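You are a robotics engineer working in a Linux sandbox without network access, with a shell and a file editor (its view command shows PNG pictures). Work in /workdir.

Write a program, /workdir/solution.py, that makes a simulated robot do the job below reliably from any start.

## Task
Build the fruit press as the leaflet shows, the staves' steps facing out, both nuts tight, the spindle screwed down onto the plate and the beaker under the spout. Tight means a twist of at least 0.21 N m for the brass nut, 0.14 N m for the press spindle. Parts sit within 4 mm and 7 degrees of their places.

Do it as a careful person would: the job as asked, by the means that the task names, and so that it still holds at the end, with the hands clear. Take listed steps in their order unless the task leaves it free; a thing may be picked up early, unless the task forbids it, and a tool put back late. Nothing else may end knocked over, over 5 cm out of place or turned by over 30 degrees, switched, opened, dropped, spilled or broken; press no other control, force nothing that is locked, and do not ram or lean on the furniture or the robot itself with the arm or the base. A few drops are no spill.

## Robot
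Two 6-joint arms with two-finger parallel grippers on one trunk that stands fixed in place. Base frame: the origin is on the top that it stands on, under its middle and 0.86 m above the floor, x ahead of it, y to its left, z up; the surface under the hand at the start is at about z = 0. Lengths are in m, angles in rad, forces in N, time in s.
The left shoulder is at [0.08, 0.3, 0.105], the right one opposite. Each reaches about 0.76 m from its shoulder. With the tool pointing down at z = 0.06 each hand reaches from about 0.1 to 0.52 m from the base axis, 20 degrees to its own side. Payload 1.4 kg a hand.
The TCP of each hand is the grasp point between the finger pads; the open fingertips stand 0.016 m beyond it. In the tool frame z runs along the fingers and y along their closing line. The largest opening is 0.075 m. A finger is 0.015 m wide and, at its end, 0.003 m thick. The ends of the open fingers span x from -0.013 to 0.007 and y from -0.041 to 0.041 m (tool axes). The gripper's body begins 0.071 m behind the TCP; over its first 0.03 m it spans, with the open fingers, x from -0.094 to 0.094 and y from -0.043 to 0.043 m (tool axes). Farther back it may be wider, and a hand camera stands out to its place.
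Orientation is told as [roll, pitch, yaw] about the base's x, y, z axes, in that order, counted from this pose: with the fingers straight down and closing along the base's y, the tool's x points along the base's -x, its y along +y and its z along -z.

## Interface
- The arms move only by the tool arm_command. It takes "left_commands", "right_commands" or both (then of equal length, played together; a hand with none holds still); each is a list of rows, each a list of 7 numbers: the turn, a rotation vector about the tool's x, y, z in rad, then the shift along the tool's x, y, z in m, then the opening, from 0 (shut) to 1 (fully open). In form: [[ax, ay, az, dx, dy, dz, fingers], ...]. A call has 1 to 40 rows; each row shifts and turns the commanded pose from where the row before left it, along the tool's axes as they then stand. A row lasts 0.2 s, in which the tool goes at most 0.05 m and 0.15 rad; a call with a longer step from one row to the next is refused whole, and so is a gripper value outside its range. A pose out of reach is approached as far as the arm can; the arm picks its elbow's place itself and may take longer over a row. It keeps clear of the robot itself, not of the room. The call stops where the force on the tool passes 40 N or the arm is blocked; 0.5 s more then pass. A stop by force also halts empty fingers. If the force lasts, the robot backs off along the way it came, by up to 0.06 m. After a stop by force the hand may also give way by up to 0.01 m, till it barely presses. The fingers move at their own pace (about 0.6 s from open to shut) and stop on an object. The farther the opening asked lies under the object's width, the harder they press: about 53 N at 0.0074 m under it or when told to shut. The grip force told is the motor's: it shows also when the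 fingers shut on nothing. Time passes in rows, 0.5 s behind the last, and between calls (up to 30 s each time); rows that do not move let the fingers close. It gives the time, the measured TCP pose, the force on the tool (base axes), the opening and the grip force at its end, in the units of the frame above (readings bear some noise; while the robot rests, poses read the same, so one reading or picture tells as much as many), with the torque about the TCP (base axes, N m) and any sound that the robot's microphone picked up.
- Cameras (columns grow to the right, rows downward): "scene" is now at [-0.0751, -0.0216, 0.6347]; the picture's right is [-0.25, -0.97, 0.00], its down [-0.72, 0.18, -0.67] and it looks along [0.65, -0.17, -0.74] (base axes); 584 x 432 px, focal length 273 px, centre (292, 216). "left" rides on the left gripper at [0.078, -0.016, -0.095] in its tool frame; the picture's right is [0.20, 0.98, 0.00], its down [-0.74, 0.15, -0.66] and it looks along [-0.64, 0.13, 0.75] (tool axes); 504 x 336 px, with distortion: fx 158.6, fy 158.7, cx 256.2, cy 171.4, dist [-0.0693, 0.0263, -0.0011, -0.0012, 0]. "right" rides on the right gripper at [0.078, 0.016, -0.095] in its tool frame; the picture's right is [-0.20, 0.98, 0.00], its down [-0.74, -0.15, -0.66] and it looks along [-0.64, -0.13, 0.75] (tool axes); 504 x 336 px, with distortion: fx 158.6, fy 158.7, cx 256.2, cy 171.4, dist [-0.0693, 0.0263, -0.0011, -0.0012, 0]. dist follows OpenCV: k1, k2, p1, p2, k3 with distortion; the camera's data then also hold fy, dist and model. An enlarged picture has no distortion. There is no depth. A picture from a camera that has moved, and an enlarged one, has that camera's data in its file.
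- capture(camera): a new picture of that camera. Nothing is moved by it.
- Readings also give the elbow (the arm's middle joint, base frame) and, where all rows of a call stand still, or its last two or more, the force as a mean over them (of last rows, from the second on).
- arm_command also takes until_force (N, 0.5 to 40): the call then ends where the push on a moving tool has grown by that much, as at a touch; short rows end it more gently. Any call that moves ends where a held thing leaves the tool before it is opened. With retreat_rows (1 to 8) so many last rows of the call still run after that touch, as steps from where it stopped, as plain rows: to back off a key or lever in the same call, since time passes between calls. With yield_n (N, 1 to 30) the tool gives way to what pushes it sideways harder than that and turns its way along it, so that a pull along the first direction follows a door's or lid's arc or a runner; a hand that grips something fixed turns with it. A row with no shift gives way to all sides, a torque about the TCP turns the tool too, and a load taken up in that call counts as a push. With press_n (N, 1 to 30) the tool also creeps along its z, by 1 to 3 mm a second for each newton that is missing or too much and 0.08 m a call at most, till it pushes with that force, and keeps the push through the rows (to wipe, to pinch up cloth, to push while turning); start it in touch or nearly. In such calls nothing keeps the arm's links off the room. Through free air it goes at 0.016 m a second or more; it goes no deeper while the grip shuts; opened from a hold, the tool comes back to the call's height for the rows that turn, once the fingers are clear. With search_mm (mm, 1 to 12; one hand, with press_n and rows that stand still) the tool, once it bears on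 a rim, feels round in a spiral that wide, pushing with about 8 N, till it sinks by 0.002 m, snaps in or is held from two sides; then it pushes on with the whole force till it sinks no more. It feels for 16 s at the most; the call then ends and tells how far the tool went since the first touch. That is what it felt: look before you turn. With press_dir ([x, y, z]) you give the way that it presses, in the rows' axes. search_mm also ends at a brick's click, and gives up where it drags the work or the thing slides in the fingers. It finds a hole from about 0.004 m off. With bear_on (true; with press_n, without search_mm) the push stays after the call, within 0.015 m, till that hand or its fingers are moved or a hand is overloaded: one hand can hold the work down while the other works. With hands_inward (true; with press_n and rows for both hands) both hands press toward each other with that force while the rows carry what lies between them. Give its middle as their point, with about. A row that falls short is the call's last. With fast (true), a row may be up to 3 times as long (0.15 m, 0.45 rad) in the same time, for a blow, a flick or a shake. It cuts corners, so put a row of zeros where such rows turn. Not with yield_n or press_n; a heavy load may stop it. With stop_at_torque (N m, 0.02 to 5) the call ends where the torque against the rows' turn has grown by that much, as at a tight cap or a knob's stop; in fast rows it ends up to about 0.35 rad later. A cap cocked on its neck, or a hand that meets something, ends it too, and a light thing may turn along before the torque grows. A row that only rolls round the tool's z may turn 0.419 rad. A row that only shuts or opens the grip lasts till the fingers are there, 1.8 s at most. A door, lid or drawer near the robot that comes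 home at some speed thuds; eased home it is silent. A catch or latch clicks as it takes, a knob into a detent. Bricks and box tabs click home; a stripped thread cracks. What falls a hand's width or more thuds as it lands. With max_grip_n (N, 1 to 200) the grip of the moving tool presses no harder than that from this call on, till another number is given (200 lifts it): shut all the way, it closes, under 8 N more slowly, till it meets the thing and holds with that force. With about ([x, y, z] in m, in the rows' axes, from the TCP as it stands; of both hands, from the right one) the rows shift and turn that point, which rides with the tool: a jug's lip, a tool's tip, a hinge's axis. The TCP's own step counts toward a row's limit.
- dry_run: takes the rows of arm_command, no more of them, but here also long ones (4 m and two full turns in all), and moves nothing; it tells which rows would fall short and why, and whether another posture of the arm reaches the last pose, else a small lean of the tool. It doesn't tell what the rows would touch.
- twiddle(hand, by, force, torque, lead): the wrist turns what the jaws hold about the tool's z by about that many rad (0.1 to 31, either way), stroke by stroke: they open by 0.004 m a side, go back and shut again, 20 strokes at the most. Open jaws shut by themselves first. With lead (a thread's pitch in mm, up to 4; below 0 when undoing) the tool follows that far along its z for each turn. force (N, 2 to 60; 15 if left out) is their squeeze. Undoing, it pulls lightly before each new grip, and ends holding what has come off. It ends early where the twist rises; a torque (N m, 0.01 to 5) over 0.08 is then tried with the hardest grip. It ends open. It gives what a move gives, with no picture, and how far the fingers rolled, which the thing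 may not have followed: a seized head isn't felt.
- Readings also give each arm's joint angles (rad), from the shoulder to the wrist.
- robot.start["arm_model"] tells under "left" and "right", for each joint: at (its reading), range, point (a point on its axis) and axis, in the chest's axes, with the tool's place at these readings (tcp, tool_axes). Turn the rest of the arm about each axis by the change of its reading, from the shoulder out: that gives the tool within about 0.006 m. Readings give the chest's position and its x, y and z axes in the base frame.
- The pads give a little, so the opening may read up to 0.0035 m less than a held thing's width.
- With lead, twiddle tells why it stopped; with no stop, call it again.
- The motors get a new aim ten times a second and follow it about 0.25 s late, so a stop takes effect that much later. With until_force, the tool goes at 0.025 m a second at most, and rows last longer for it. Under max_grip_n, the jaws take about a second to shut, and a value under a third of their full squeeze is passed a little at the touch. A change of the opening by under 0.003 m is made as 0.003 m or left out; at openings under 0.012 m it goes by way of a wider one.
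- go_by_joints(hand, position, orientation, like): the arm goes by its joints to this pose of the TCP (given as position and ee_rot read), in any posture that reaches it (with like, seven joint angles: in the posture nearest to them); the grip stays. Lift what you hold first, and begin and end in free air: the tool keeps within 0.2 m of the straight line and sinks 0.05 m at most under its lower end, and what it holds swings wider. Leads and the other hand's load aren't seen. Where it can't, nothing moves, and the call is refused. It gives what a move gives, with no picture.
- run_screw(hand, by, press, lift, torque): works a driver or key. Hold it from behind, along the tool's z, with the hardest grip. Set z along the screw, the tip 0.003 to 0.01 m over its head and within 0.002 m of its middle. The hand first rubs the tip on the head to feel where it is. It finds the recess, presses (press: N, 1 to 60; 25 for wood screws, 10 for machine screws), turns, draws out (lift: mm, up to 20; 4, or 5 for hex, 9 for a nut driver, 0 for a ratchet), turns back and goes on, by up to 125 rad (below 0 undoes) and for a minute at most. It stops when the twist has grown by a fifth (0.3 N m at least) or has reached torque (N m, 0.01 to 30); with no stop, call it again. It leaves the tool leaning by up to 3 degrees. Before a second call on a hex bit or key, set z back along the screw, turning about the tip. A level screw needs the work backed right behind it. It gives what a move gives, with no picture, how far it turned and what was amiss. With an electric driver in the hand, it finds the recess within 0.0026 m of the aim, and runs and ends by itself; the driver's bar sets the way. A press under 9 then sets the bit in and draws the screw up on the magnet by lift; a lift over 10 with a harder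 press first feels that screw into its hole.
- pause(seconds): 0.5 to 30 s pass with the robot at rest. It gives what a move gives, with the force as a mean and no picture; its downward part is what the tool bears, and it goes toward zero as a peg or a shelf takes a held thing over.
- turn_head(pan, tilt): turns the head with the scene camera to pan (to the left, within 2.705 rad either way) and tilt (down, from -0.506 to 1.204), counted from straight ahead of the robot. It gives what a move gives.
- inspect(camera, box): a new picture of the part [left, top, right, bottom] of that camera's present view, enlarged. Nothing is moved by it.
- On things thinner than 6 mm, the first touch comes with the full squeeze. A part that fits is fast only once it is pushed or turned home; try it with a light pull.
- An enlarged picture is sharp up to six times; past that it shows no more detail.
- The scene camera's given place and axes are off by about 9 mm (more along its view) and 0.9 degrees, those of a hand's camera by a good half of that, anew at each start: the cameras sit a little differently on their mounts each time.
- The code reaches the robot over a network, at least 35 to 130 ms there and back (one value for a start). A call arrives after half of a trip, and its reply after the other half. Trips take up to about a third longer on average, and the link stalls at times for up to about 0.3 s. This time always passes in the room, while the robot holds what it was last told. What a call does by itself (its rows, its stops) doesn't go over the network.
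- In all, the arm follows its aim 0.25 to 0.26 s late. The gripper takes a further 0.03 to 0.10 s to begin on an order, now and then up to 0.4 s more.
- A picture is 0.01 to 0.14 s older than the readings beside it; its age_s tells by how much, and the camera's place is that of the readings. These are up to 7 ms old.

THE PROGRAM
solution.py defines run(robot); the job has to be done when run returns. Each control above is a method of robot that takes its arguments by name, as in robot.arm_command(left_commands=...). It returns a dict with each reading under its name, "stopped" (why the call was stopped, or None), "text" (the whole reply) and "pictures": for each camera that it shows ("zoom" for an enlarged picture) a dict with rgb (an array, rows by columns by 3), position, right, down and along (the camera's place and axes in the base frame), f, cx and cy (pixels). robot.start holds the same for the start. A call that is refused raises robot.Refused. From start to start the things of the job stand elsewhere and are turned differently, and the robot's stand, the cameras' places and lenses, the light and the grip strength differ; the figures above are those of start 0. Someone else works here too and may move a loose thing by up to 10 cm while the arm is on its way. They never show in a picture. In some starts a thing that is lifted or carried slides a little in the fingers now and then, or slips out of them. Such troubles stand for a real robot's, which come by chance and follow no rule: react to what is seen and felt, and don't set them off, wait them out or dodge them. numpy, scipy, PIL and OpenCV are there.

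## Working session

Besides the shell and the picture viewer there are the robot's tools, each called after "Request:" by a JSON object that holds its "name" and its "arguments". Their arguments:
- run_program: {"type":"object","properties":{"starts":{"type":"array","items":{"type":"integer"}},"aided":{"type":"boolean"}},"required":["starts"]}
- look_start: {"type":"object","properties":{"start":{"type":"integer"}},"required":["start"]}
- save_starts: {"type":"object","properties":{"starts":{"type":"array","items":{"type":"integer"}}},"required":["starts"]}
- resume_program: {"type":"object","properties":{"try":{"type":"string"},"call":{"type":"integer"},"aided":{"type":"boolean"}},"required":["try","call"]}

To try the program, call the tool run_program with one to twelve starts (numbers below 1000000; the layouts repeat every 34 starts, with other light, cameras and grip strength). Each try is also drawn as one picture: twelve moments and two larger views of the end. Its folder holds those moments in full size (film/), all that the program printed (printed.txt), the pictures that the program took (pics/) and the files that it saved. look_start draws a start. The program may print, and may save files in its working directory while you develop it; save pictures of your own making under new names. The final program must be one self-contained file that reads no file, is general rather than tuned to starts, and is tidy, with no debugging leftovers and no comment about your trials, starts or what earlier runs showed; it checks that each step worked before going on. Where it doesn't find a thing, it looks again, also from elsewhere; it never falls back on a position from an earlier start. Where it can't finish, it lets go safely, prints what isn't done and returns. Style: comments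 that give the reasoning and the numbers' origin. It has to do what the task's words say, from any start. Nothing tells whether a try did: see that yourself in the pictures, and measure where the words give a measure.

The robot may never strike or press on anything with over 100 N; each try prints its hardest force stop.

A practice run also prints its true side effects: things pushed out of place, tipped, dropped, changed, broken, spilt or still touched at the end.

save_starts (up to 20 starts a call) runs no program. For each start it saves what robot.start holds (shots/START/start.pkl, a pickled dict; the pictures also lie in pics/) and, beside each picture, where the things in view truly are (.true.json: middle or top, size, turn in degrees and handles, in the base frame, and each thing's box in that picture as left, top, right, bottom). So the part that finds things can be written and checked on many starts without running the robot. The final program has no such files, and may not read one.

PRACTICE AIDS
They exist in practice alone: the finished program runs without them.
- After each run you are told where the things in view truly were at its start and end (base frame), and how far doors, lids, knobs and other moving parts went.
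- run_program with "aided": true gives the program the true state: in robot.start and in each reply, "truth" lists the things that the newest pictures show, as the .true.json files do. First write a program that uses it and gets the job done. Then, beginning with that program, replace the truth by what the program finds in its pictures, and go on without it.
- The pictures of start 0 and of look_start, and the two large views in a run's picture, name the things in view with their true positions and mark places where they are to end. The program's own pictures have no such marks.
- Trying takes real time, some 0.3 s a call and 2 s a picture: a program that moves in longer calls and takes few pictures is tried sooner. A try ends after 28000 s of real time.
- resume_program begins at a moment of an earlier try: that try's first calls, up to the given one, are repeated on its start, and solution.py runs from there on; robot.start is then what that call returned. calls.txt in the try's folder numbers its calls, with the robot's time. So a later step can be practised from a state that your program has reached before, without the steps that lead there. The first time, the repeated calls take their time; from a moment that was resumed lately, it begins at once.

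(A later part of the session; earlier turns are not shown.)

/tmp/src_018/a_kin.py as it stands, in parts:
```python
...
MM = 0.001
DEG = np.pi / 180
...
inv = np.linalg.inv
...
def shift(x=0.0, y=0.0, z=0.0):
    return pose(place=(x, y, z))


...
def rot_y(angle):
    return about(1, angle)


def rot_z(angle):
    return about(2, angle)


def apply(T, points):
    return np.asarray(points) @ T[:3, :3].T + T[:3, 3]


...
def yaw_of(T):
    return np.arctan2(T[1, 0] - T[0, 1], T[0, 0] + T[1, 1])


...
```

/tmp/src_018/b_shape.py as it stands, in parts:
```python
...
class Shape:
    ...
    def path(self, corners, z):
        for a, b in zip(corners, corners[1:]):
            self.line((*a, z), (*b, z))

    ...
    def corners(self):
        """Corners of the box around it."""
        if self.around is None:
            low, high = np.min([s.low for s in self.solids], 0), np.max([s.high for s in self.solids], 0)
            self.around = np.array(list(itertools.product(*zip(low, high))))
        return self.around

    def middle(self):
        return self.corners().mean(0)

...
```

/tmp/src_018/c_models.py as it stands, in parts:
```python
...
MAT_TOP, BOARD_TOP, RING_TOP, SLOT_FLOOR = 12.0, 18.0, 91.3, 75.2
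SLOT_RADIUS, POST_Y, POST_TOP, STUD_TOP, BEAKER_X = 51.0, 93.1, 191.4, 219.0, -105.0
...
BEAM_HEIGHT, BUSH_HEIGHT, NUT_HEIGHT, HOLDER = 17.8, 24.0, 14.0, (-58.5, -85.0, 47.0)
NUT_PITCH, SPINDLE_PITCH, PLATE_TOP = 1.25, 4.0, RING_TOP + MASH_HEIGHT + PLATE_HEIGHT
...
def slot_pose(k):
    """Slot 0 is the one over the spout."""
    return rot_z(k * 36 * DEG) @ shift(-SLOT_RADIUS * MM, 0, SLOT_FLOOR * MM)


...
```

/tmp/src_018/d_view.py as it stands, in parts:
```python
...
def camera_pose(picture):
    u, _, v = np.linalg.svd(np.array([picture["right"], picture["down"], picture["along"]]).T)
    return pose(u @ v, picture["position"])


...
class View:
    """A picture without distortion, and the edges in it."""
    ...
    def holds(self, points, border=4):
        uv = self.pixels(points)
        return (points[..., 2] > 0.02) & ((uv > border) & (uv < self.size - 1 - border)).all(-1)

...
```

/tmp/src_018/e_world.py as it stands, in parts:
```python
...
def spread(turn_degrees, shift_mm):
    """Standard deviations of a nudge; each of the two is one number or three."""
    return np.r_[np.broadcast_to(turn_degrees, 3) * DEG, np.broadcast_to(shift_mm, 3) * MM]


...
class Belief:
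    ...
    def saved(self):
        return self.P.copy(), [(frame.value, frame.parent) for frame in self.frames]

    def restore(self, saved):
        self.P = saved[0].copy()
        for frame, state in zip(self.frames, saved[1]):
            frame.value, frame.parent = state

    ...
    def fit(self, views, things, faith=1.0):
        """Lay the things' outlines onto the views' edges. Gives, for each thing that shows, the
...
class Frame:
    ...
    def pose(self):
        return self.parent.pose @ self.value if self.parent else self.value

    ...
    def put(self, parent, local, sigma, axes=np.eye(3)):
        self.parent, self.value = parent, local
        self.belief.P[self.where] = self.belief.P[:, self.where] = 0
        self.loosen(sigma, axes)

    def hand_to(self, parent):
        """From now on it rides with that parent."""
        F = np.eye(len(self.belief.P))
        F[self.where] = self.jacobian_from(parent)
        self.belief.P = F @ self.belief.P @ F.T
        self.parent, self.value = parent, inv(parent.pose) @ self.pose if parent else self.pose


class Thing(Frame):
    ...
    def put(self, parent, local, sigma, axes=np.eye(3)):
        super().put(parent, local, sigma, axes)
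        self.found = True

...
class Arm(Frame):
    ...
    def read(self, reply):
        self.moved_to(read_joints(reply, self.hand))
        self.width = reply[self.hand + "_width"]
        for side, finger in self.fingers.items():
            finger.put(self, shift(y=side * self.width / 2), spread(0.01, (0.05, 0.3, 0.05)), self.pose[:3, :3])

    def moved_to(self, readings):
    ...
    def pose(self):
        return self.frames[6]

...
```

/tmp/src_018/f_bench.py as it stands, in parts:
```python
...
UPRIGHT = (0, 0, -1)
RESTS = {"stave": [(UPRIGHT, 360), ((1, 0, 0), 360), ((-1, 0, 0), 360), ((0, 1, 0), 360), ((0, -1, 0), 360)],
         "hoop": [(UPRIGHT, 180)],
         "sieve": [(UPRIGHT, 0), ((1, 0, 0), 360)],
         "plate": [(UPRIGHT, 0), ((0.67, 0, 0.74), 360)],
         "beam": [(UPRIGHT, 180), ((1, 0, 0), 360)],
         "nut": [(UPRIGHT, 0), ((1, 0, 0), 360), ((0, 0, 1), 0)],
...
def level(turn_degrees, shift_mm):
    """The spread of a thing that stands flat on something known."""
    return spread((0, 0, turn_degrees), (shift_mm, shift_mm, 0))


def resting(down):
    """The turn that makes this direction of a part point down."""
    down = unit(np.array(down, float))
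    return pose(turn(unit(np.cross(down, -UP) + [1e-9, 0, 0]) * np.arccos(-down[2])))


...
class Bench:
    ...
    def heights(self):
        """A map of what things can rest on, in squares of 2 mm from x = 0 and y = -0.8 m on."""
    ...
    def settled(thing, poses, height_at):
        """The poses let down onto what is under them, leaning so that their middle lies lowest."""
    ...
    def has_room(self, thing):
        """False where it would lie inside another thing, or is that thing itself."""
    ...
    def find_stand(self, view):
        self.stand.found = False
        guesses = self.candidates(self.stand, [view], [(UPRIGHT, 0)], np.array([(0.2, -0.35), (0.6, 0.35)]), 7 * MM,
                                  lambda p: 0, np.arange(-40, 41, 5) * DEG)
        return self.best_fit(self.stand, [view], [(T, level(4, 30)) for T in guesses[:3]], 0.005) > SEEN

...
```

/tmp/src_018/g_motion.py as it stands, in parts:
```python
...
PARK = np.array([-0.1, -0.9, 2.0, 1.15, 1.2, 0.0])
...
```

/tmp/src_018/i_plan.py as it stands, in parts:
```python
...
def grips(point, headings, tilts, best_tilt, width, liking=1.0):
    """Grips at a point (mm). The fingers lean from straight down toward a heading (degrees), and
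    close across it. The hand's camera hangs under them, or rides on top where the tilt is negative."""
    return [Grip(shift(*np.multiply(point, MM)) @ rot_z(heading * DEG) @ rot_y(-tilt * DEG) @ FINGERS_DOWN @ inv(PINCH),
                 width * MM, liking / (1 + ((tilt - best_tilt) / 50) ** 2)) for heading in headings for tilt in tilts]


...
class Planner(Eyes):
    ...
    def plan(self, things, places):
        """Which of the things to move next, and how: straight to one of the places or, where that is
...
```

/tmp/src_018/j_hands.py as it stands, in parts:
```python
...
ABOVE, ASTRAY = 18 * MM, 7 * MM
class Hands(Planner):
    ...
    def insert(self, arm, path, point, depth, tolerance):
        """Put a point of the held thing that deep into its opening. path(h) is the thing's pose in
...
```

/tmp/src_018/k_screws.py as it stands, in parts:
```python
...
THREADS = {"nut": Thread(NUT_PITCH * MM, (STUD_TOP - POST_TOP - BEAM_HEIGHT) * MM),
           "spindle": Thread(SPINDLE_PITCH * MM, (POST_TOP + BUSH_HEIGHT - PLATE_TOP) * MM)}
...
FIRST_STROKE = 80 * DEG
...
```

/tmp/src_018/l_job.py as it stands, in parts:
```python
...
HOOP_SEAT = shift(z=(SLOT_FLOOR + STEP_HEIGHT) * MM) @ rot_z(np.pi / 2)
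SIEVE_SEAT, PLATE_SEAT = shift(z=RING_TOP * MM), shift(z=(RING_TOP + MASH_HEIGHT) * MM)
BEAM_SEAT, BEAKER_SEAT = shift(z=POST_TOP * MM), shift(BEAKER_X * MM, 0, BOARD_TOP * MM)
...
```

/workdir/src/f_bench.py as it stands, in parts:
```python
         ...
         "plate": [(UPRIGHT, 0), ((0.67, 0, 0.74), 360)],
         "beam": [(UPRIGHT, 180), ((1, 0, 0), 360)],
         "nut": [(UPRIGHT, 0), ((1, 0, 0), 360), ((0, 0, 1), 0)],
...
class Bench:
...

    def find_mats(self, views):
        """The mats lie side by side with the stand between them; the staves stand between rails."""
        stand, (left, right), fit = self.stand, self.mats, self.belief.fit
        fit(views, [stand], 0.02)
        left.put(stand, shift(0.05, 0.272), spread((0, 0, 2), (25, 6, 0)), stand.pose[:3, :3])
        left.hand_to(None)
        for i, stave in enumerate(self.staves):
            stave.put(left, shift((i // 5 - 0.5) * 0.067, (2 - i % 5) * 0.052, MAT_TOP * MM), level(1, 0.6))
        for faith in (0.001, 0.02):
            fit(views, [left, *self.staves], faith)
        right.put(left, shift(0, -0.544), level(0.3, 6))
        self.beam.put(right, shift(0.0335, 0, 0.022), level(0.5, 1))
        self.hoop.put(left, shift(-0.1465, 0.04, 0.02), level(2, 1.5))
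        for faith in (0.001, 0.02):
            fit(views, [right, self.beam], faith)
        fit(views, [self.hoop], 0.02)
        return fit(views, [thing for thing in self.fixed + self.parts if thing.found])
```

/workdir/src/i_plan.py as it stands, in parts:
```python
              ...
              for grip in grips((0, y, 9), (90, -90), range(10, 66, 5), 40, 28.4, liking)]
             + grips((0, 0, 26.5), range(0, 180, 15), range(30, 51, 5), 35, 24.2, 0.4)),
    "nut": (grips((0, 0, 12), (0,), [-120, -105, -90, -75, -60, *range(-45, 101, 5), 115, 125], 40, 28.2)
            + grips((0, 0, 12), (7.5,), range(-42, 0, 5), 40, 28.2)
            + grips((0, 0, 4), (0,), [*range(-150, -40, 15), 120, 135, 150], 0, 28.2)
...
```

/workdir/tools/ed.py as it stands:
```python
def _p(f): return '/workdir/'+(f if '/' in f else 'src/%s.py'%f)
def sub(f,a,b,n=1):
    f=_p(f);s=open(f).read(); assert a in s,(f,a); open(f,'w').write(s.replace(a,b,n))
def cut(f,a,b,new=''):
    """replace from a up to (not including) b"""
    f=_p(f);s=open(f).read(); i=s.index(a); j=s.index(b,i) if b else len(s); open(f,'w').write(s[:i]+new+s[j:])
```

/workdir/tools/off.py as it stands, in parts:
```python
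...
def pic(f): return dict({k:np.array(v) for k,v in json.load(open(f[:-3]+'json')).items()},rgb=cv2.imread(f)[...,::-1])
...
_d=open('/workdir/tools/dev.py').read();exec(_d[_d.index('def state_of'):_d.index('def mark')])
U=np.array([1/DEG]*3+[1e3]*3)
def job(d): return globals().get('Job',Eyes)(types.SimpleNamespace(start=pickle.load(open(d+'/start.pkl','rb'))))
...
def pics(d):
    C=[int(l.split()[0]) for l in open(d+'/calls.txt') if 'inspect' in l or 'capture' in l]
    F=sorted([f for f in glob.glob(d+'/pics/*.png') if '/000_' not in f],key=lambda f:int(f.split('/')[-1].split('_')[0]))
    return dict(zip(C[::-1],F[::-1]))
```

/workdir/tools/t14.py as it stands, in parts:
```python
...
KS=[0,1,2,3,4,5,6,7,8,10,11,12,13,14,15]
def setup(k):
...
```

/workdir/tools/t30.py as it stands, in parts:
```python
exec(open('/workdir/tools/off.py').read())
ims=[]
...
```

```bash
cd /workdir && cat tools/t42.py tools/t14.py | head -80; grep -n "def beam_shape" -A22 src/c_models.py; sed -n 150,355p src/e_world.py
```

```text
from t14 import *
import time,sys
rng=np.random.default_rng(1);z=spread(0,0)
J={k:setup(k) for k in (3,0,11)}
def way(t):
    if t.name in THREADS:
        m=shift(z=THREADS[t.name].length);return [shift(z=ABOVE)@m,*(m@rot_z(np.linspace(0,-FIRST_STROKE,5))),m]
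    return [shift(z=.037),np.eye(4)]
for name,r,n in eval(sys.argv[1]):
  o=[];t0=time.time()
  for i in range(200):
    if len(o)>=n: break
    j=J[(3,0,11)[i%3]];build(j);j.beam.put(j.stand,BEAM_SEAT,z);j.beam.found=name!='plate'
    t=j.nuts[0] if name=='nut' else getattr(j,name);t.found=False;t.parent=None
    p=np.r_[np.add((.08,-.3),polar(rng.uniform(.1,.24),rng.uniform(-75,80))),0]
    L=resting(RESTS[name][r][0])@shift(*-t.shape.middle())
    t.put(None,j.settled(t,(shift(*p)@rot_z(rng.uniform(0,7))@L)[None],j.heights())[0],z)
    if not j.has_room(t) or j.heights()(cloud(p,t.shape.radius()+.008)).max()>.02: t.found=False;continue
    seat={'nut':shift(0,-POST_Y*MM,(POST_TOP+BEAM_HEIGHT)*MM),'spindle':shift(z=PLATE_TOP*MM),'plate':PLATE_SEAT}[name]
    try: _,m=j.plan([t],j.stand.pose@seat@np.array(way(t))[None]);o.append('%s%d'%('sh'[m.home],np.ceil(m.score*100)))
    except Trouble: o.append('NO(%d,%d:%d)'%(*p[:2]*1e3,sum(map(len,j.holds(t).values()))))
    t.found=False
  print(name,r,*o,round(time.time()-t0),flush=True)
from off import *
KS=[0,1,2,3,4,5,6,7,8,10,11,12,13,14,15]
def setup(k):
    j=Job(start(k));th=truth(k);T={t['name'].split()[1]:t for t in th};z=spread(0,0)
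    P=lambda n:shift(*T[n]['centre'][:2],T[n]['foot_top_z'][0])@rot_z((T[n]['yaw']+90)*DEG)
    for a in j.arms.values(): a.moved_to(PARK)
    sv=np.unique([t['centre'] for t in th if t['name']=='oak stave'],axis=0);L=shift(*sv.mean(0)[:2])@rot_z((T['stave']['yaw']+90)*DEG)
    j.mats[0].put(None,L,z);j.mats[1].put(None,P('beam')@shift(-.0335,0,-.022),z);j.stand.put(None,P('stand')@shift(.0425),z)
    for n in 'hoop sieve plate beam beaker'.split(): getattr(j,n).put(None,P(n),z)
    for i,s in enumerate(j.staves): s.put(None,L@shift((i//5-.5)*.067,(2-i%5)*.052,.012),z)
    return j
def build(j):
    for t,T in [(s,slot_pose(i)) for i,s in enumerate(j.staves)]+[(j.hoop,HOOP_SEAT),(j.sieve,SIEVE_SEAT),(j.plate,PLATE_SEAT)]: t.put(j.stand,T,spread(0,0))
f=lambda e:''.join('.123456789#'[int(np.ceil(x*10))] for x in e)
if __name__=='__main__':
  for k in KS:
    j=setup(k);build(j);print(k,j.stand.pose[:2,3]*1e3,round(yaw_of(j.stand.pose)/DEG),j.beam.pose[:2,3]*1e3)
    tl=range(10,70,10)
    G=[grips((0,y,9),(90,),tl,40,28.4) for y in(-50,-28,28)]+[grips((0,0,26),(h,),tl,40,24) for h in range(0,180,15)]
    for n,T,h in(('rack',j.beam.pose,.025),('seat',j.stand.pose@BEAM_SEAT,.045)):
        o=[]
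        for a in j.arms.values():
            E=[j.ease(a,j.beam,from_above(T,h)[None],g,SPARE)[0].max(0) for g in G];o.append(' '.join(map(f,E[:3]+[np.max(E[3:],0)])))
        print('  ',n,' | '.join(o))
115:def beam_shape():
116-    s = Shape()
117-    s.box(-14.2, 14.2, -108, 108, 0, BEAM_HEIGHT)
118-    s.tube(12.1, BEAM_HEIGHT, BUSH_HEIGHT, bore=7.4)
119-    for k in (1, -1):
120-        for z in (0, BEAM_HEIGHT):
121-            s.circle(4.3, z, (0, k * POST_Y))
122-    return s
123-
124-
125-def nut_shape():
126-    """A fluted band over a narrower collar."""
127-    s = Shape(1.5)
128-    s.tube(14.1, 3.5, NUT_HEIGHT, bore=4)
129-    s.tube(12, 0, 3.5, bore=4, seen=False)
130-    s.circle(12, 0)
131-    s.circle(4, 0)
132-    s.ripple = 5 * MM
133-    return s
134-
135-
136-def spindle_shape():
137-    """Its origin is its tip. The knob has six lobes and bevelled faces."""

class Frame:
    """An uncertain pose in the axes of a parent, which is another frame or, if None, the base."""

    def __init__(self, belief, parent, local, sigma):
        self.belief, self.parent, self.value = belief, parent, local
        belief.add(self, sigma)

    @property
    def pose(self):
        return self.parent.pose @ self.value if self.parent else self.value

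    def move(self, step):
        self.value = nudged(self.value, step)

    def solids(self):
        return []

    def jacobian(self):
        if not self.parent:
            J, axes = np.zeros((6, len(self.belief.P))), np.eye(3)
        else:
            axes = self.parent.pose[:3, :3]
            J = carried(self.parent.jacobian(), axes @ self.value[:3, 3])
        J[:, self.where] = both(axes)
        return J

    def jacobian_from(self, other):
        """How this frame is nudged, as seen from the other, when the state changes."""
        if not other:
            return self.jacobian()
        T = other.pose
        return both(T[:3, :3].T) @ (self.jacobian() - carried(other.jacobian(), self.pose[:3, 3] - T[:3, 3]))

    def loosen(self, sigma, axes=np.eye(3), pivot=None):
        """It may have moved by so much about and along axes through a pivot, all in the base frame."""
        R = both(axes) if pivot is None else carried(both(axes), self.pose[:3, 3] - pivot)
        R = both(self.parent.pose[:3, :3].T) @ R if self.parent else R
        self.belief.P[self.where, self.where] += R @ np.diag(np.square(sigma)) @ R.T

    def put(self, parent, local, sigma, axes=np.eye(3)):
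        self.parent, self.value = parent, local
        self.belief.P[self.where] = self.belief.P[:, self.where] = 0
        self.loosen(sigma, axes)

    def hand_to(self, parent):
        """From now on it rides with that parent."""
        F = np.eye(len(self.belief.P))
        F[self.where] = self.jacobian_from(parent)
        self.belief.P = F @ self.belief.P @ F.T
        self.parent, self.value = parent, inv(parent.pose) @ self.pose if parent else self.pose


class Thing(Frame):
    """A thing that looks the same in so many turns about its upright; roughness is that of its model."""

    def __init__(self, belief, name, shape, turns=1, roughness=1.0):
        super().__init__(belief, None, np.eye(4), np.zeros(6))
        self.name, self.shape, self.roughness = name, shape, roughness
        self.round, self.alike = turns == ROUND, rot_z(np.arange(turns) * 2 * np.pi / turns)
        self.found = self.fell = False
        self.down = -UP

    def move(self, step):
        spin = self.value[:3, 2] * (self.value[:3, 2] @ step[:3]) * self.round
        super().move(step - np.r_[spin, 0, 0, 0])

    def put(self, parent, local, sigma, axes=np.eye(3)):
        super().put(parent, local, sigma, axes)
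        self.found = True

    def solids(self):
        return [(self.shape, self.pose)] if self.found else []

    def corners(self):
        return apply(self.pose, self.shape.corners())


# A joint truly stands at its reading plus an offset, a sag for each N m of weight on it, its
# backlash (taken up by the weight, or else by the last move) and some play that changes as it moves.
# The arm's foot may be tilted. The sizes come from fitting this model to pictures of the stand.
OFFSET = np.array([1.2, 1.0, 1.4, 1.8, 1.8, 1.8]) * DEG
SAG, SAG_SPREAD = np.array([0, 0.04, 0.03, 0.33, 0.65, 0]) * DEG, np.array([0, 0.02, 0.03, 0.12, 0.25, 0]) * DEG
LOADED_SLACK, TRAILING_SLACK = np.array([[0, 0.15, 0.15, 0.15, 0.07, 0], [0.15, 0.02, 0.02, 0.02, 0.04, 0.04]]) * DEG
PLAY = np.array([0.08, 0.06, 0.06, 0.09, 0.12, 0.15]) * DEG
FOOT, FOOT_SPREAD = spread((0, -1, 0), 0), spread((0.4, 0.6, 0), 3)
# The parts' masses in kg and the motors' stiffness in N m a rad, both from how far a laden arm droops.
MASSES = {"sieve": 0.28, "beam": 0.38, "hoop": 0.15, "spindle": 0.1}
STIFFNESS = np.array([160.0, 160.0, 160.0, 10.0, 10.0, 10.0])
# A moving joint trails its command by about so many rad.
FRICTION = np.array([0.005, 0.007, 0.009, 0.007, 0.008, 0.007])


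class Arm(Frame):
    """The frame of a tool as it truly lies. Postures are true joint angles unless called readings."""

    def __init__(self, belief, hand, start):
        self.foot = Frame(belief, None, nudged(shift(*shoulder(hand)), FOOT), FOOT_SPREAD)
        super().__init__(belief, None, np.r_[np.zeros(6), SAG, np.zeros(6)], np.r_[OFFSET, SAG_SPREAD, PLAY])
        self.hand, self.readings, self.slack = hand, read_joints(start, hand), np.zeros(6)
        self.mount = inv(forward(hand, self.readings)) @ camera_pose(start["pictures"][hand])
        self.camera = Frame(belief, self, self.mount, spread(0.6, 4.5))
        self.fingers = {side: Thing(belief, "finger", finger_shape(side)) for side in (1, -1)}
        self.palm, self.held = palm_shape(self.mount), None
        self.read(start)
        self.aim, self.opening = read_pose(start, hand), self.width
        self.barred = np.full((1, 6), 9.0)

    def read(self, reply):
        self.moved_to(read_joints(reply, self.hand))
        self.width = reply[self.hand + "_width"]
        for side, finger in self.fingers.items():
            finger.put(self, shift(y=side * self.width / 2), spread(0.01, (0.05, 0.3, 0.05)), self.pose[:3, :3])

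    def moved_to(self, readings):
        kept = np.exp(-norm(readings - self.readings) / 0.25)
        play, P = slice(self.where.stop - 6, self.where.stop), self.belief.P
        P[play] *= kept
        P[:, play] *= kept
        P[play, play] += np.diag(PLAY ** 2) * (1 - kept ** 2)
        self.value = np.r_[self.value[:12], self.value[12:] * kept]
        self.slack = self.slack_after(readings - self.readings)
        self.readings, self.torques = readings, self.weight_on_joints(readings)

    def slack_after(self, turns):
        return np.clip(self.slack - turns, -TRAILING_SLACK, TRAILING_SLACK)

    def load(self):
        return MASSES.get(self.held.name, 0) if self.held else 0

    def weight_on_joints(self, readings):
        return gravity_torques(self.hand, readings, self.load())

    def strain(self, times):
        """A touch or a load bends the joints unseen, by so many times their play."""
        play = slice(self.where.stop - 6, self.where.stop)
        self.belief.P[play, play] += np.diag((times * PLAY) ** 2)

    def error(self, torques):
        return (self.value[:6] + self.value[6:12] * torques + self.value[12:]
                + self.slack + LOADED_SLACK * np.tanh(torques / 0.03))

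    def readings_at(self, postures):
        return postures - self.error(self.weight_on_joints(postures - self.error(self.torques)))

    def aims_along(self, postures):
        """The commands under which the arm passes these postures, for all its friction and its load."""
        leads = [np.zeros(6)]
        for step in np.diff(postures, axis=0, prepend=[self.posture]):
            leads.append(np.clip(leads[-1] + step, -FRICTION, FRICTION))
        droop = (self.weight_on_joints(postures) - gravity_torques(self.hand, postures)) / STIFFNESS
        return list(forward(self.hand, self.readings_at(postures) - droop + leads[1:]))

    def lead(self):
        """The nudge by which the command is ahead of the tool's reading."""
        return gap(forward(self.hand, self.readings), self.aim)

    def eased(self, limit):
        """The command with its lead cut to this length, and 6 cm more for each kg that it has to bear.
        A turn counts by the 0.2 m from wrist to tool."""
        lead, limit = self.lead(), limit + 0.06 * self.load()
        return nudged(forward(self.hand, self.readings), lead * limit / max(limit, norm(lead[3:]), 0.2 * norm(lead[:3])))

    def posture_for(self, tools):
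        return inverse(self.hand, shift(*shoulder(self.hand)) @ inv(self.foot.pose) @ tools)

    def frames_at(self, postures):
        return links(self.hand, postures, self.foot.pose)

    @property
    def posture(self):
        return self.readings + self.error(self.torques)

    @property
    def frames(self):
        return remembered_links(self.hand, tuple(self.posture), tuple(self.foot.pose.flat))

    @property
    def pose(self):
        return self.frames[6]

    def move(self, step):
        self.value = self.value + step

    def jacobian(self):
        J = carried(self.foot.jacobian(), (self.pose - self.foot.pose)[:3, 3])
        by_joint = arm_jacobian(self.hand, self.frames)
        J[:, self.where] = np.c_[by_joint, by_joint * self.torques, by_joint]
        return J

    def solids(self):
        motor = moved_balls(self.pose, BODY_BALLS[BODY_BALLS[:, 3] > 0.03])
        return [(self.palm, self.pose), (ball_shape(np.r_[arm_balls(self.frames), motor]), np.eye(4))]


@functools.lru_cache(16)
def remembered_links(hand, q, foot):
    return links(hand, q, np.reshape(foot, (4, 4)))


def ball_shape(balls):
    shape = Shape()
    shape.solids.append(Balls(balls))
    return shape
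```

```bash
cd /workdir && cat > /tmp/e1.py <<'E'
exec(open('tools/ed.py').read())
cut('f_bench','    def find_mats(self, views):','        return fit(views, [thing for thing in self.fixed + self.parts if thing.found])','''    def find_mat(self, views, mat, side, racked):
        """Try a mat, with the parts racked on it, at several places on that side of the stand."""
        before, tries = self.belief.saved(), []
        for ahead in (0.04, 0.015, 0.065, -0.01, 0.09):
            mat.put(self.stand, shift(ahead, side * 0.272), spread((0, 0, 1.5), (10, 6, 0)), self.stand.pose[:3, :3])
            mat.hand_to(None)
            for part, place in racked.items():
                part.put(mat, place, level(0.7, 0.7))
            fits = [self.belief.fit(views, [mat, *racked], faith) for faith in (0.001, 0.02)][-1]
            supports, lengths = np.reshape(list(fits.values()), (-1, 2)).T
            tries.append((supports @ lengths / (lengths.sum() + 20), self.belief.saved()))
            self.belief.restore(before)
        self.belief.restore(max(tries, key=lambda pair: pair[0])[1])

    def find_mats(self, views):
        """The stand lies between two mats. The staves stand between rails; hoop and beam lie on ledges."""
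        left, right = self.mats
        self.belief.fit(views, [self.stand], 0.02)
        self.find_mat(views, left, 1, {stave: shift((i // 5 - 0.5) * 0.067, (2 - i % 5) * 0.052, MAT_TOP * MM)
                                       for i, stave in enumerate(self.staves)})
        self.find_mat(views, right, -1, {self.beam: shift(0.0335, 0, 0.022)})
        self.hoop.put(left, shift(-0.1465, 0.04, 0.02), level(2, 1.5))
        self.belief.fit(views, [self.hoop], 0.02)
''')
sub('f_bench','        return fit(views, [thing for thing in self.fixed + self.parts if thing.found])','        return self.belief.fit(views, [thing for thing in self.fixed + self.parts if thing.found])')
E
python /tmp/e1.py; sed -n 1,92p src/e_world.py; cat > tools/t44.py <<'E'
exec(open('/workdir/tools/off.py').read())
for d in sys.argv[1:]:
    d='runs/'+d;j=job(d);C=sorted(pics(d));t0=time.time()
    for a in j.arms.values(): a.moved_to(PARK)
    p=pic(pics(d)[C[0]]);told=camera_pose(p);j.head.put(None,told,spread(1.2,(8,8,14)),told[:3,:3]);j.find_stand(View(p,j.head))
    n=next(i for i in range(1,30) if C[i+1]!=C[i]+1)
    V=[View(pic(pics(d)[c]),j.head) for c in C[1:n+1]]
    f=j.find_mats(V);g=lambda M:np.r_[M[:2,3]*1e3,yaw_of(M)/DEG]
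    print(d[-8:],len(V),g(inv(j.mats[0].pose)@j.mats[1].pose),g(inv(j.stand.pose)@j.mats[0].pose),g(j.mats[1].pose),*['%.2f'%f[t][0] for t in j.fixed+[j.beam,j.hoop]],round(time.time()-t0),flush=True)
E
grep -n "def yaw_of" src/*.py tools/*.py | head -2; grep -q "def yaw_of" src/*.py || sed -i 's/^U=np.array/yaw_of=lambda M:np.arctan2(M[1,0],M[0,0])\nU=np.array/' tools/off.py
OMP_NUM_THREADS=1 timeout 400 python tools/t44.py 018_start15 018_start37 018_start12 018_start17 018_start19 018_start36 > /tmp/a.txt & OMP_NUM_THREADS=1 timeout 400 python tools/t44.py 018_start20 018_start21 018_start7 018_start8 014_start1 012_start10; wait; cat /tmp/a.txt
```

```text
# ---------------------------------------------------------------- what is known, and how surely

ROUND = 24  # a round thing is planned for in steps of 15 degrees


def spread(turn_degrees, shift_mm):
    """Standard deviations of a nudge; each of the two is one number or three."""
    return np.r_[np.broadcast_to(turn_degrees, 3) * DEG, np.broadcast_to(shift_mm, 3) * MM]


def carried(J, lever):
    """The Jacobian of a nudge, moved to a point that rides along at that lever."""
    return np.r_[J[:3], J[3:] + np.cross(J[:3].T, lever).T]


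def both(R):
    return np.kron(np.eye(2), R)


class Belief:
    """A Kalman filter over the errors of the arms and cameras and over the poses of the things."""

    def __init__(self):
        self.frames = []
        self.P = np.zeros((0, 0))
        self.rng = np.random.default_rng(0)

    def add(self, frame, sigma):
        frame.where = slice(len(self.P), len(self.P) + len(sigma))
        self.frames.append(frame)
        self.P = np.pad(self.P, (0, len(sigma)))
        self.P[frame.where, frame.where] = np.diag(np.square(sigma))

    def move(self, step):
        for frame in self.frames:
            frame.move(step[frame.where])

    def saved(self):
        return self.P.copy(), [(frame.value, frame.parent) for frame in self.frames]

    def restore(self, saved):
        self.P = saved[0].copy()
        for frame, state in zip(self.frames, saved[1]):
            frame.value, frame.parent = state

    def tell(self, A, miss, sigma):
        """Take in that A times the state is off by miss, give or take sigma."""
        gain = self.P @ A.T @ inv(A @ self.P @ A.T + np.diag(np.square(sigma)))
        self.move(gain @ miss)
        self.P -= gain @ A @ self.P

    def sights(self, views, things, apart=2.2):
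        """Outline, Jacobian and thing for each thing that a view shows enough of."""
        solids = [solid for frame in self.frames for solid in frame.solids()]
        middles = np.array([apply(T, shape.middle()) for shape, T in solids])
        radii = np.array([shape.radius() for shape, _ in solids])
        sights = []
        for view in views:
            back = inv(view.camera.pose)
            for thing in things:
                middle, radius = apply(back @ thing.pose, thing.shape.middle()), thing.shape.radius()
                if middle[2] > 2 * radius and not view.holds(middle, -2 * radius * view.f / middle[2]):
                    continue
                between = Balls(np.c_[apply(back, middles), radii + radius]).crossed(middle[None], np.zeros(3))[0]
                blockers = [(solids[i][0], back @ solids[i][1]) for i in np.flatnonzero(between)]
                outline = Outline(view, thing.shape, back @ thing.pose, blockers, apart)
                if outline.weight.sum() > 3:
                    sights.append((outline, thing.jacobian_from(view.camera), thing))
        return sights

    def doubt(self, outline, A):
        """How far, in m, the outline may be off across its edges."""
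        J = outline.jacobian(outline.pose)
        return np.sqrt(((J @ (A @ self.P @ A.T)) * J).sum(1).mean()) / outline.zoom

    def hunt(self, sights):
        """Try thousands of likely states, ever closer round the best; gives the step to that one."""
        A = max(sights, key=lambda s: s[0].weight.sum() * self.doubt(s[0], s[1]))[1]
        root = np.linalg.cholesky(A @ self.P @ A.T + 1e-14 * np.eye(6))
        steps = self.P @ A.T @ inv(root).T
        weights = np.sqrt([outline.weight.sum() for outline, _, _ in sights])
        weights /= weights.sum()
        slack = 0.8 * weights @ [self.doubt(outline, A) for outline, A, _ in sights]
        tries = self.rng.normal(size=(1500, 6)) * self.rng.uniform(0.3, 1.6, (1500, 1))
        for width in (0.4, 0.28, 0.18, 0.1, 0.06, 0.0):
            score = -0.003 * (tries ** 2).sum(1)
            for (outline, A, _), weight in zip(sights, weights):
                poses = nudged(outline.pose, tries @ (A @ steps).T)
                score += weight * outline.scores(poses, max(slack, 0.5 * MM), int(160 * weight) + 5)
            best = tries[np.argsort(-score)[:30]]
            tries = np.r_[best, np.repeat(best, 20, 0) + width * self.rng.normal(size=(600, 6))]
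            slack *= 0.62
src/a_kin.py:93:def yaw_of(T):
_start20 12 [   0.2 -544.3   -0. ] [ 60.3 267.4  -1.8] [ 411.  -215.9   -7.8] 0.86 0.79 0.59 0.74 0.81 5
_start21 12 [   0.3 -544.    -0. ] [ 36.6 272.1  -0. ] [ 400.3 -101.6   -1.6] 0.81 0.81 0.66 0.73 0.81 4
8_start7 15 [  -0.2 -544.1   -0. ] [ 21.3 266.6   0.2] [ 371.6 -392.    -0.1] 0.85 0.74 0.67 0.77 0.86 5
8_start8 12 [   0.1 -543.6    0. ] [ 36.7 271.7  -0. ] [ 414.8 -303.     4. ] 0.85 0.68 0.65 0.66 0.86 5
4_start1 12 [   0.  -544.4   -0.1] [ 72.7 275.2   1.5] [ 383.7 -156.2   -9. ] 0.83 0.79 0.70 0.72 0.82 4
_start10 12 [  -4.7 -550.9   -0.3] [ 66.6 272.1  -0.3] [ 458.9 -243.3    9.6] 0.86 0.79 0.71 0.69 0.85 5
_start15 12 [  25.2 -537.     1.2] [ 23.9 265.4  -1.3] [ 445.1 -241.9    8.2] 0.85 0.66 0.58 0.88 0.83 5
_start37 15 [  -0.1 -544.2    0. ] [ 36.5 272.3   0.1] [ 403.3 -325.8   -4.7] 0.81 0.60 0.59 0.56 0.77 5
_start12 12 [   5.3 -540.7    0.7] [ 38.3 268.5  -0.7] [ 377.6 -140.    -8. ] 0.86 0.81 0.80 0.76 0.74 4
_start17 12 [   0.6 -544.1    0. ] [ 20.3 271.1   1.6] [ 386.7 -156.8   -8.2] 0.83 0.82 0.73 0.76 0.81 4
_start19 15 [   0.4 -544.4    0. ] [ 26.1 273.4   2.2] [ 470.5 -256.7    8.6] 0.83 0.72 0.78 0.70 0.80 5
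_start36 8 [   0.4 -544.4    0.1] [ 65.5 272.3  -2.3] [ 394.2 -405.8   -2.6] 0.83 0.75 0.79 0.64 0.84 4
```

```bash
cd /workdir && cat > /tmp/e2.py <<'E'
exec(open('tools/ed.py').read())
sub('i_plan','''             + grips((0, 0, 26.5), range(0, 180, 15), range(30, 51, 5), 35, 24.2, 0.4)),''','''             + grips((0, 0, 26.5), range(0, 180, 15), range(30, 51, 5), 35, 24.2, 0.4)
             + [grip._replace(tool=rot_y(np.pi / 2) @ grip.tool) for y in (-32, -24, 24, 32)
                for grip in grips((-8.9, y, 3), (90, -90), range(0, 46, 15), 20, 17.8, 0.6)]),''')
sub('f_bench','"beam": [(UPRIGHT, 180), ((1, 0, 0), 360)],','"beam": [(UPRIGHT, 180), ((1, 0, 0), 360), ((0, 0, 1), 180)],')
E
python /tmp/e2.py; cat > tools/t45.py <<'E'
"""Drop Monte Carlo for the planner: follows the chain of relays."""
from t14 import *
import time,sys
rng=np.random.default_rng(1);z=spread(0,0)
def way(t):
    if t.name in THREADS:
        m=shift(z=THREADS[t.name].length);return [shift(z=ABOVE)@m,*(m@rot_z(np.linspace(0,-FIRST_STROKE,5))),m]
    if t.name=='beaker': return [shift(-0.04, 0, 0.025), shift(-0.04), np.eye(4)]
    return [shift(z=.045 if t.name=='beam' else .036),np.eye(4)]
ORDER='stave hoop sieve plate beam nut spindle beaker'.split()
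for name,r,n in eval(sys.argv[1]):
  o=[];t0=time.time()
  for i in range(200):
    if len(o)>=n: break
    j=setup(KS[i%15]);seats=dict(stave=slot_pose(2),hoop=HOOP_SEAT,sieve=SIEVE_SEAT,plate=PLATE_SEAT,beam=BEAM_SEAT,nut=shift(0,-POST_Y*MM,(POST_TOP+BEAM_HEIGHT)*MM),spindle=shift(z=PLATE_TOP*MM),beaker=BEAKER_SEAT)
    for k,s in enumerate(j.staves):
        if name!='stave' or 2<k<8: s.put(j.stand,slot_pose(k),z)
    for m in ORDER[1:min(5,ORDER.index(name))]: getattr(j,m).put(j.stand,seats[m],z)
    t=j.nuts[0] if name=='nut' else j.staves[2] if name=='stave' else getattr(j,name);t.found=False;t.parent=None
    side=1 if name in('stave','hoop','beaker') else -1
    p=apply(j.stand.pose,np.array([rng.uniform(-.2,.11),side*rng.uniform(-.05,.36),0]))
    L=resting(RESTS[name][r][0])@shift(*-t.shape.middle())
    t.put(None,j.settled(t,(shift(*p)@rot_z(rng.uniform(0,7))@L)[None],j.heights())[0],z)
    if p[0]<.13 or not j.has_room(t) or j.heights()(apply(t.pose,t.shape.edges[:,:3])).max()>.026: continue
    s=''
    try:
        for _ in range(4):
            for j.berth in (25,10):
                try: m=j.plan([t],j.stand.pose@seats[name]@np.array(way(t))[None])[1];break
                except Trouble:
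                    if j.berth==10: raise
            s+='%s%d'%('sh'[m.home],np.ceil(m.score*100))
            if m.home: break
            t.put(None,m.place[-1],z)
    except Trouble: s+='NO(%d,%d:%d)'%(*p[:2]*1e3,sum(map(len,j.holds(t).values())))
    o.append(s)
  print(name,r,*o,'|',round(time.time()-t0),flush=True)
E
cd tools; export OMP_NUM_THREADS=1; timeout 500 python t45.py "[('beam',0,10),('beam',1,12),('hoop',0,8),('plate',0,6),('plate',1,8),('beaker',1,8)]" > /tmp/a.txt 2>&1 & timeout 500 python t45.py "[('stave',1,6),('stave',2,6),('stave',3,6),('nut',0,8),('nut',1,8),('spindle',0,8),('spindle',2,4),('nut',2,4)]"; wait; cat /tmp/a.txt
```

```text
stave 1 NO(318,217:0) NO(460,170:0) NO(396,-15:0) NO(213,210:0) NO(235,275:0) NO(270,189:0) | 32
stave 2 NO(267,20:0) NO(497,335:0) NO(225,-117:0) NO(384,228:0) s16h97 NO(254,349:0) | 27
stave 3 NO(342,276:3) NO(185,153:0) NO(243,-17:0) NO(438,206:0) NO(274,82:0) s10h82 | 25
nut 0 h91 NO(448,81:0) h55 NO(169,-272:2) h45 h92 h83 h61 | 54
nut 1 s26h90 s30h57 h26 h10 NO(494,-6:0) h94 s26h84 h15 | 57
spindle 0 h33 s21h79 s16h85 h67 s62h92 s69h85 h50 s29h93 | 10
spindle 2 s2h51 s1h71 s1h80 s5h77 | 6
nut 2 NO(295,-483:3) NO(226,-80:6) NO(257,-289:3) NO(433,-100:2) | 121
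beam 0 s10h38 h36 h38 h33 h34 h36 h38 h30 h40 h38 | 3
beam 1 s6h10 h21 h35 h8 h28 h25 h32 h24 h32 h25 h49 h37 | 4
hoop 0 h77 NO(353,22:22) h82 h45 h44 h97 h49 h16 | 1
plate 0 h97 h87 h95 h86 h96 h96 | 2
plate 1 NO(240,-173:0) NO(223,-142:0) NO(247,-323:0) NO(264,-346:0) NO(477,-268:0) NO(204,115:0) NO(223,-193:0) NO(193,170:0) | 142
beaker 1 h40 h60 NO(401,201:0) h66 h45 NO(432,303:0) h53 h32 | 51
```

```bash
cd /workdir/tools && cat > /tmp/q4.py <<'E'
import sys;sys.path.insert(0,'/workdir/tools')
from t14 import *
z=spread(0,0);j=setup(3);t=j.staves[2]
for r in (1,2,3):
 for p in ((.2,.1,0),(.23,.3,0),(.15,0,0)):
  for yaw in (0,1,2,4):
    t.found=False;t.parent=None
    L=resting(RESTS['stave'][r][0])@shift(*-t.shape.middle())
    t.put(None,j.settled(t,(shift(*p)@rot_z(yaw)@L)[None],j.heights())[0],z);j.beaker.found=j.hoop.found=False
    print(r,p,yaw,t.corners().min(0)[2].round(4),t.pose[2,:3]*10,j.has_room(t),[len(v) for v in j.holds(t).values()])
E
timeout 200 python /tmp/q4.py
```

```text
1 (0.2, 0.1, 0) 0 -0.0053 [-9.6 -1.8  2.2] True [0, 0]
1 (0.2, 0.1, 0) 1 -0.0073 [-8.7 -4.1  2.6] True [11, 1]
1 (0.2, 0.1, 0) 2 0.0007 [-8.7 -4.9 -0.4] True [1, 0]
1 (0.2, 0.1, 0) 4 0.001 [-8.7 -4.9  0.1] True [0, 0]
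1 (0.23, 0.3, 0) 0 -0.0039 [-8.7 -4.2  2.4] True [0, 0]
1 (0.23, 0.3, 0) 1 0.012 [-10.   0.   0.] True [0, 0]
1 (0.23, 0.3, 0) 2 0.001 [-8.7 -4.4 -2. ] True [1, 0]
1 (0.23, 0.3, 0) 4 0.001 [-8.7 -4.9  0.1] True [0, 0]
1 (0.15, 0, 0) 0 -0.0 [-10.   0.   0.] True [5, 5]
1 (0.15, 0, 0) 1 -0.0 [-10.   0.   0.] True [7, 6]
1 (0.15, 0, 0) 2 -0.0002 [-10.   0.   0.] True [5, 6]
1 (0.15, 0, 0) 4 -0.0001 [-10.   0.   0.] True [9, 5]
2 (0.2, 0.1, 0) 0 -0.0019 [ 9.8  0.  -2.1] True [8, 4]
2 (0.2, 0.1, 0) 1 -0.0037 [ 8.7 -4.8 -1.1] True [0, 0]
2 (0.2, 0.1, 0) 2 -0.0003 [ 8.7 -4.9  0.4] True [1, 0]
2 (0.2, 0.1, 0) 4 -0.0013 [ 9.8 -0.4  2.1] True [5, 0]
2 (0.23, 0.3, 0) 0 -0.0091 [ 8.7 -3.1 -3.7] True [0, 0]
2 (0.23, 0.3, 0) 1 0.0118 [10.  0.  0.] True [6, 0]
2 (0.23, 0.3, 0) 2 -0.0006 [ 8.7 -4.4  2. ] True [1, 0]
2 (0.23, 0.3, 0) 4 0.0089 [10.   0.5  0.5] True [0, 0]
2 (0.15, 0, 0) 0 -0.0001 [10.  0.  0.] True [3, 3]
2 (0.15, 0, 0) 1 -0.0001 [10.  0.  0.] True [7, 5]
2 (0.15, 0, 0) 2 -0.0002 [10.  0.  0.] True [6, 4]
2 (0.15, 0, 0) 4 -0.0001 [10.  0.  0.] True [8, 7]
3 (0.2, 0.1, 0) 0 0.0061 [ 4.9 -8.7  0. ] True [2, 0]
3 (0.2, 0.1, 0) 1 -0.006 [ 3.9 -8.7 -3. ] True [0, 0]
3 (0.2, 0.1, 0) 2 -0.0054 [-1.6 -9.3 -3.4] True [0, 0]
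3 (0.2, 0.1, 0) 4 0.0034 [-4.8 -8.7  0.8] True [2, 2]
3 (0.23, 0.3, 0) 0 0.012 [  0. -10.   0.] True [0, 0]
3 (0.23, 0.3, 0) 1 -0.0004 [ 0.8 -9.3 -3.7] True [0, 0]
3 (0.23, 0.3, 0) 2 0.012 [  0. -10.   0.] True [1, 0]
3 (0.23, 0.3, 0) 4 0.012 [  0. -10.   0.] True [0, 0]
3 (0.15, 0, 0) 0 -0.0 [  0. -10.   0.] True [3, 2]
3 (0.15, 0, 0) 1 -0.0 [  0. -10.   0.] True [1, 2]
3 (0.15, 0, 0) 2 -0.0 [  0. -10.   0.] True [3, 0]
3 (0.15, 0, 0) 4 -0.0 [  0. -10.   0.] True [3, 4]
```

```bash
cd /workdir && cat exp/full.py; cat tools/dev.py | head -120; grep -n "SPARE" src/*.py | cut -c1-140
```

```text
for _n in 'fit_staves fit_hoop fit_nuts fit_spindle'.split():
    @wrap(Job, _n)
    def _(old, self):
        try: old(self)
        except Trouble as e: print('FAIL', e); self.withdraw()
_full = run
def run(robot):
    _full(robot); mark('end')


# ---- practice only: logging, overlays, saved states
import pickle as _pk, time as _time, os as _o
np.set_printoptions(precision=1, suppress=True, linewidth=220)
cv2.setNumThreads(1)
U = np.array([1 / DEG] * 3 + [1000] * 3)
_T0 = _time.time()
_J = []
def note(*a):
    j = _J[0]
    with open('log.txt', 'a') as f: print('%d %.0f/%.0f/%.0f' % (j.robot.calls, j.reply['time'], _time.time() - _T0, _time.process_time()), *a, file=f)
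def overlay(B, v, things):
    im = cv2.convertScaleAbs(v.rgb[..., ::-1], alpha=1.1)
    for o, _, t in B.belief.sights([v], things, 0):
        for u in np.rint(o.uv).astype(int): im[u[1], u[0]] = (0, 0, 255) if t.name != 'stand' else (255, 0, 255)
    return im
def state_of(j):
    F = j.belief.frames
    def enc(v):
        if isinstance(v, Frame): return ('F', F.index(v))
        if isinstance(v, list): return ('L', [enc(x) for x in v])
        if isinstance(v, dict): return ('D', [(enc(k), enc(x)) for k, x in v.items()])
        return ('V', v)
    keep = 'down barred slack value parent found fell readings torques width aim opening held seat'.split()
    return dict(P=j.belief.P.copy(), calls=j.robot.calls, frames=[{k: enc(getattr(f, k)) for k in keep if hasattr(f, k)} for f in F],
                job={k: enc(getattr(j, k)) for k in ('lost', 'seats', 'tight') if hasattr(j, k)})
def set_state(j, s):
    F = j.belief.frames
    def dec(v): return F[v[1]] if v[0] == 'F' else [dec(x) for x in v[1]] if v[0] == 'L' else {dec(k): dec(x) for k, x in v[1]} if v[0] == 'D' else v[1]
    j.belief.P = s['P'].copy()
    for f, d in zip(F, s['frames']):
        for k, v in d.items(): setattr(f, k, dec(v))
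    for k, v in s['job'].items(): setattr(j, k, dec(v))
def mark(name):
    _pk.dump(state_of(j), open('state_%d.pkl' % j.robot.calls, 'wb'))
def wrap(cls, name):
    def deco(f):
        old = getattr(cls, name); setattr(cls, name, lambda self, *a, **k: f(old, self, *a, **k))
    return deco
@wrap(Eyes, 'picture')
def _(old, self, name, box):
    v = old(self, name, box); v.call, v.name = self.robot.calls, name
    return v
@wrap(Belief, 'fit')
def _(old, self, views, things, *a, **k):
    self.last = old(self, views, things, *a, **k)
    return self.last
@wrap(Eyes, 'confirm')
def _(old, self, views, wanted, others=(), **k):
    if not _J: return old(self, views, wanted, others, **k)
    cam = views[-1].camera if views else self.head
    T = [inv(cam.pose) @ t.pose for t in wanted]
    if views and KEEP_LOOKS:
        s = state_of(self); F = self.belief.frames
        s.update(views=[(v.call, v.name) for v in views], wanted=[F.index(t) for t in wanted], others=[F.index(t) for t in others])
        _pk.dump(s, open('look_%04d.pkl' % views[-1].call, 'wb'))
    r = old(self, views, wanted, others, **k)
    note('look', ''.join(v.name[0] for v in views), 'MISSING' if r else '', ' '.join('%s %.2f/%d' % (t.name, *s) for t, s in self.belief.last.items() if t in wanted),
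         '|', ' '.join('%.2f' % s[0] for t, s in self.belief.last.items() if t not in wanted), *[gap(cam.pose @ A, t.pose) * U for A, t in zip(T, wanted)])
    if views and OVERLAYS:
        ims = [overlay(self, v, [*wanted, *others]) for v in views]; h = max(i.shape[0] for i in ims)
        cv2.imwrite('o_%04d.jpg' % views[-1].call, np.hstack([np.pad(i, ((0, h - i.shape[0]), (0, 0), (0, 0))) for i in ims]), [1, 93])
    return r
@wrap(Motion, 'send')
def _(old, self, arm, aims, **o):
    q0 = arm.readings; r = ''
    try: return old(self, arm, aims, **o)
    except Stopped as e: r = str(e)[:300]; raise
    finally:
        R = self.reply; h = arm.hand
        extra = [l for l in R['text'].split('\n') if not l.startswith(('time', 'left_', 'right_', 'chest', 'head')) and 'joints allow' not in l]
        if _J:
            import sys; f = sys._getframe(2); who = f.f_code.co_name + '<' + f.f_back.f_code.co_name
            p = (inv(self.stand.pose) @ (arm.held.pose if arm.held else arm.pose @ PINCH))[:3, 3]
            note(' ', h[0], who, len(aims), {k: (np.round(v, 2).tolist()) for k, v in o.items() if k != 'press_dir'} or '', 'at', p * 1e3, 'lead', gap(forward(h, arm.readings), arm.aim) * U, 'F', R[h + '_force'], 'M', R[h + '_wrist_torque'], 'w %.1f' % (arm.width * 1e3), R[h + '_gripper_force'], r, ' '.join(extra)[:300] if not r else '')
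            with open('sends.txt', 'a') as f: print(self.robot.calls, SIDE[h], int(bool(arm.held)), *np.r_[q0, arm.readings, inverse(h, arm.aim), R[h + '_wrist_torque'], R[h + '_force']].round(5), file=f)
@wrap(Motion, 'anchor')
def _(old, self, arm):
    T, A, t = arm.pose, arm.aim, self.reply['time']; old(self, arm)
    note('  anchor', arm.hand[0], 'refused' * (A is arm.aim), gap(T, arm.pose) * U, self.reply['stopped'] or '')
@wrap(Motion, 'slide')
def _(old, self, arm, tool, point=np.eye(4), *a, **k):
    old(self, arm, tool, point, *a, **k); note('     miss', self.miss(arm, tool, point) * U)
@wrap(Motion, 'sink')
def _(old, self, arm, *a):
    r = old(self, arm, *a); note('   SINK', np.r_[a[0][2, 3], a[2:]] * 1e3, 'behind %.1f' % (r * 1e3)); return r
@wrap(Planner, 'plan')
def _(old, self, things, places):
    t, m = old(self, things, places); z = m.grip.tool[:3, 2]
    note('PLAN', t.name, self.parts.index(t), m.arm.hand, 'score %.2f' % m.score, 'home' if m.home else 'spot %s' % (m.place[-1][:3, 3] * 1e3), 'w %.0f tilt %.0f' % (m.grip.width * 1e3, np.arccos(-z[2]) / DEG), (m.grip.tool @ PINCH)[:3, 3] * 1e3)
    return t, m
@wrap(Hands, 'watch_joint')
def _(old, self, arm, point, slip):
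    old(self, arm, point, slip); t = arm.held; T = inv(self.stand.pose @ self.goal) @ t.pose @ point
    note('JOINT', slip, t.name, np.r_[T[:2, 2], yaw_of(T), T[:3, 3]] * U, 'pinch', (inv(t.value) @ PINCH)[:3, 3] * 1e3)
@wrap(Job, 'install')
def _(old, self, things, seat, *a):
    for t in things:
        if t in self.seats and np.allclose(self.seats[t], seat, atol=0.005): return t
    self.goal = seat; t0 = _time.time(); _N.clear(); t = old(self, things, seat, *a); T = inv(seat) @ t.value
    note('SEAT', t.name, np.r_[T[:2, 2], yaw_of(T), T[:3, 3]] * U); print(t.name[:2] * (t.name != 'stave') + ''.join(_N).replace('.', '').replace('P', '') + str(_N.count('.')), end=' '); mark(t.name); return t
_N = []
def _count(cls, name, letter):
    wrap(cls, name)(lambda old, self, *a, **k: (_N.append(letter), old(self, *a, **k))[1])
_count(Hands, 'pick', 'P'); _count(Hands, 'set_down', 'D'); _count(Hands, 'watch_joint', '.'); _count(Eyes, 'find', 'F')
@wrap(Trouble, '__init__')
def _(old, self, *a):
    old(self, *a)
    if _J: note('TROUBLE', *a); _N.append('!'); _pk.dump(state_of(_J[0]), open('trouble_%d.pkl' % _J[0].robot.calls, 'wb'))
@wrap(Screws, 'tighten')
def _(old, self, arm, thing, span):
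    mark('snug ' + thing.name); slide, T0, rec = self.slide, arm.pose, []
    def spy(*a):
        slide(*a); R = self.reply; h = arm.hand
        rec.append('%.1f:%.2f' % (-yaw_of(arm.pose @ inv(T0)) / DEG, (R[h + '_wrist_torque'] + np.cross((arm.pose - thing.pose)[:3, 3], R[h + '_force']))[2]))
    self.slide = spy
    try: return old(self, arm, thing, span)
    finally: del self.slide; note('TIGHTEN', thing.name, *rec); print('T' + rec[-1] if rec else '', end=' ')
src/i_plan.py:8:SPARE, HOVER, RELEASE = 15 * MM, 25 * MM, 8 * MM
src/i_plan.py:82:            ease = self.ease(arm, thing, from_above(thing.pose, lift)[None], table, SPARE)[0].T
src/i_plan.py:93:                score = self.ease(arm, thing, places, table, RELEASE if worth is None else SPARE)
src/i_plan.py:131:                worth = np.maximum(worth, self.ease(arm, thing, spots, table, SPARE).max((1, 2)))
src/j_hands.py:16:        arm.opening = grip.width + SPARE
src/j_hands.py:39:            self.let_go(arm, None, SPARE)
src/j_hands.py:93:        self.let_go(arm, None, SPARE)
src/k_screws.py:63:            ease = self.ease(arm, thing, way @ rot_z(np.arange(72 // len(thing.alike)) * step)[:, None], table, SPARE)
src/k_screws.py:91:        wide, lead = grip.width + SPARE + 4 * MM, pitch / (2 * np.pi)
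src/l_job.py:32:                self.send(arm, [arm.eased(8 * MM), arm.width + SPARE])
src/l_job.py:256:                    self.let_go(arm, None, SPARE)
```

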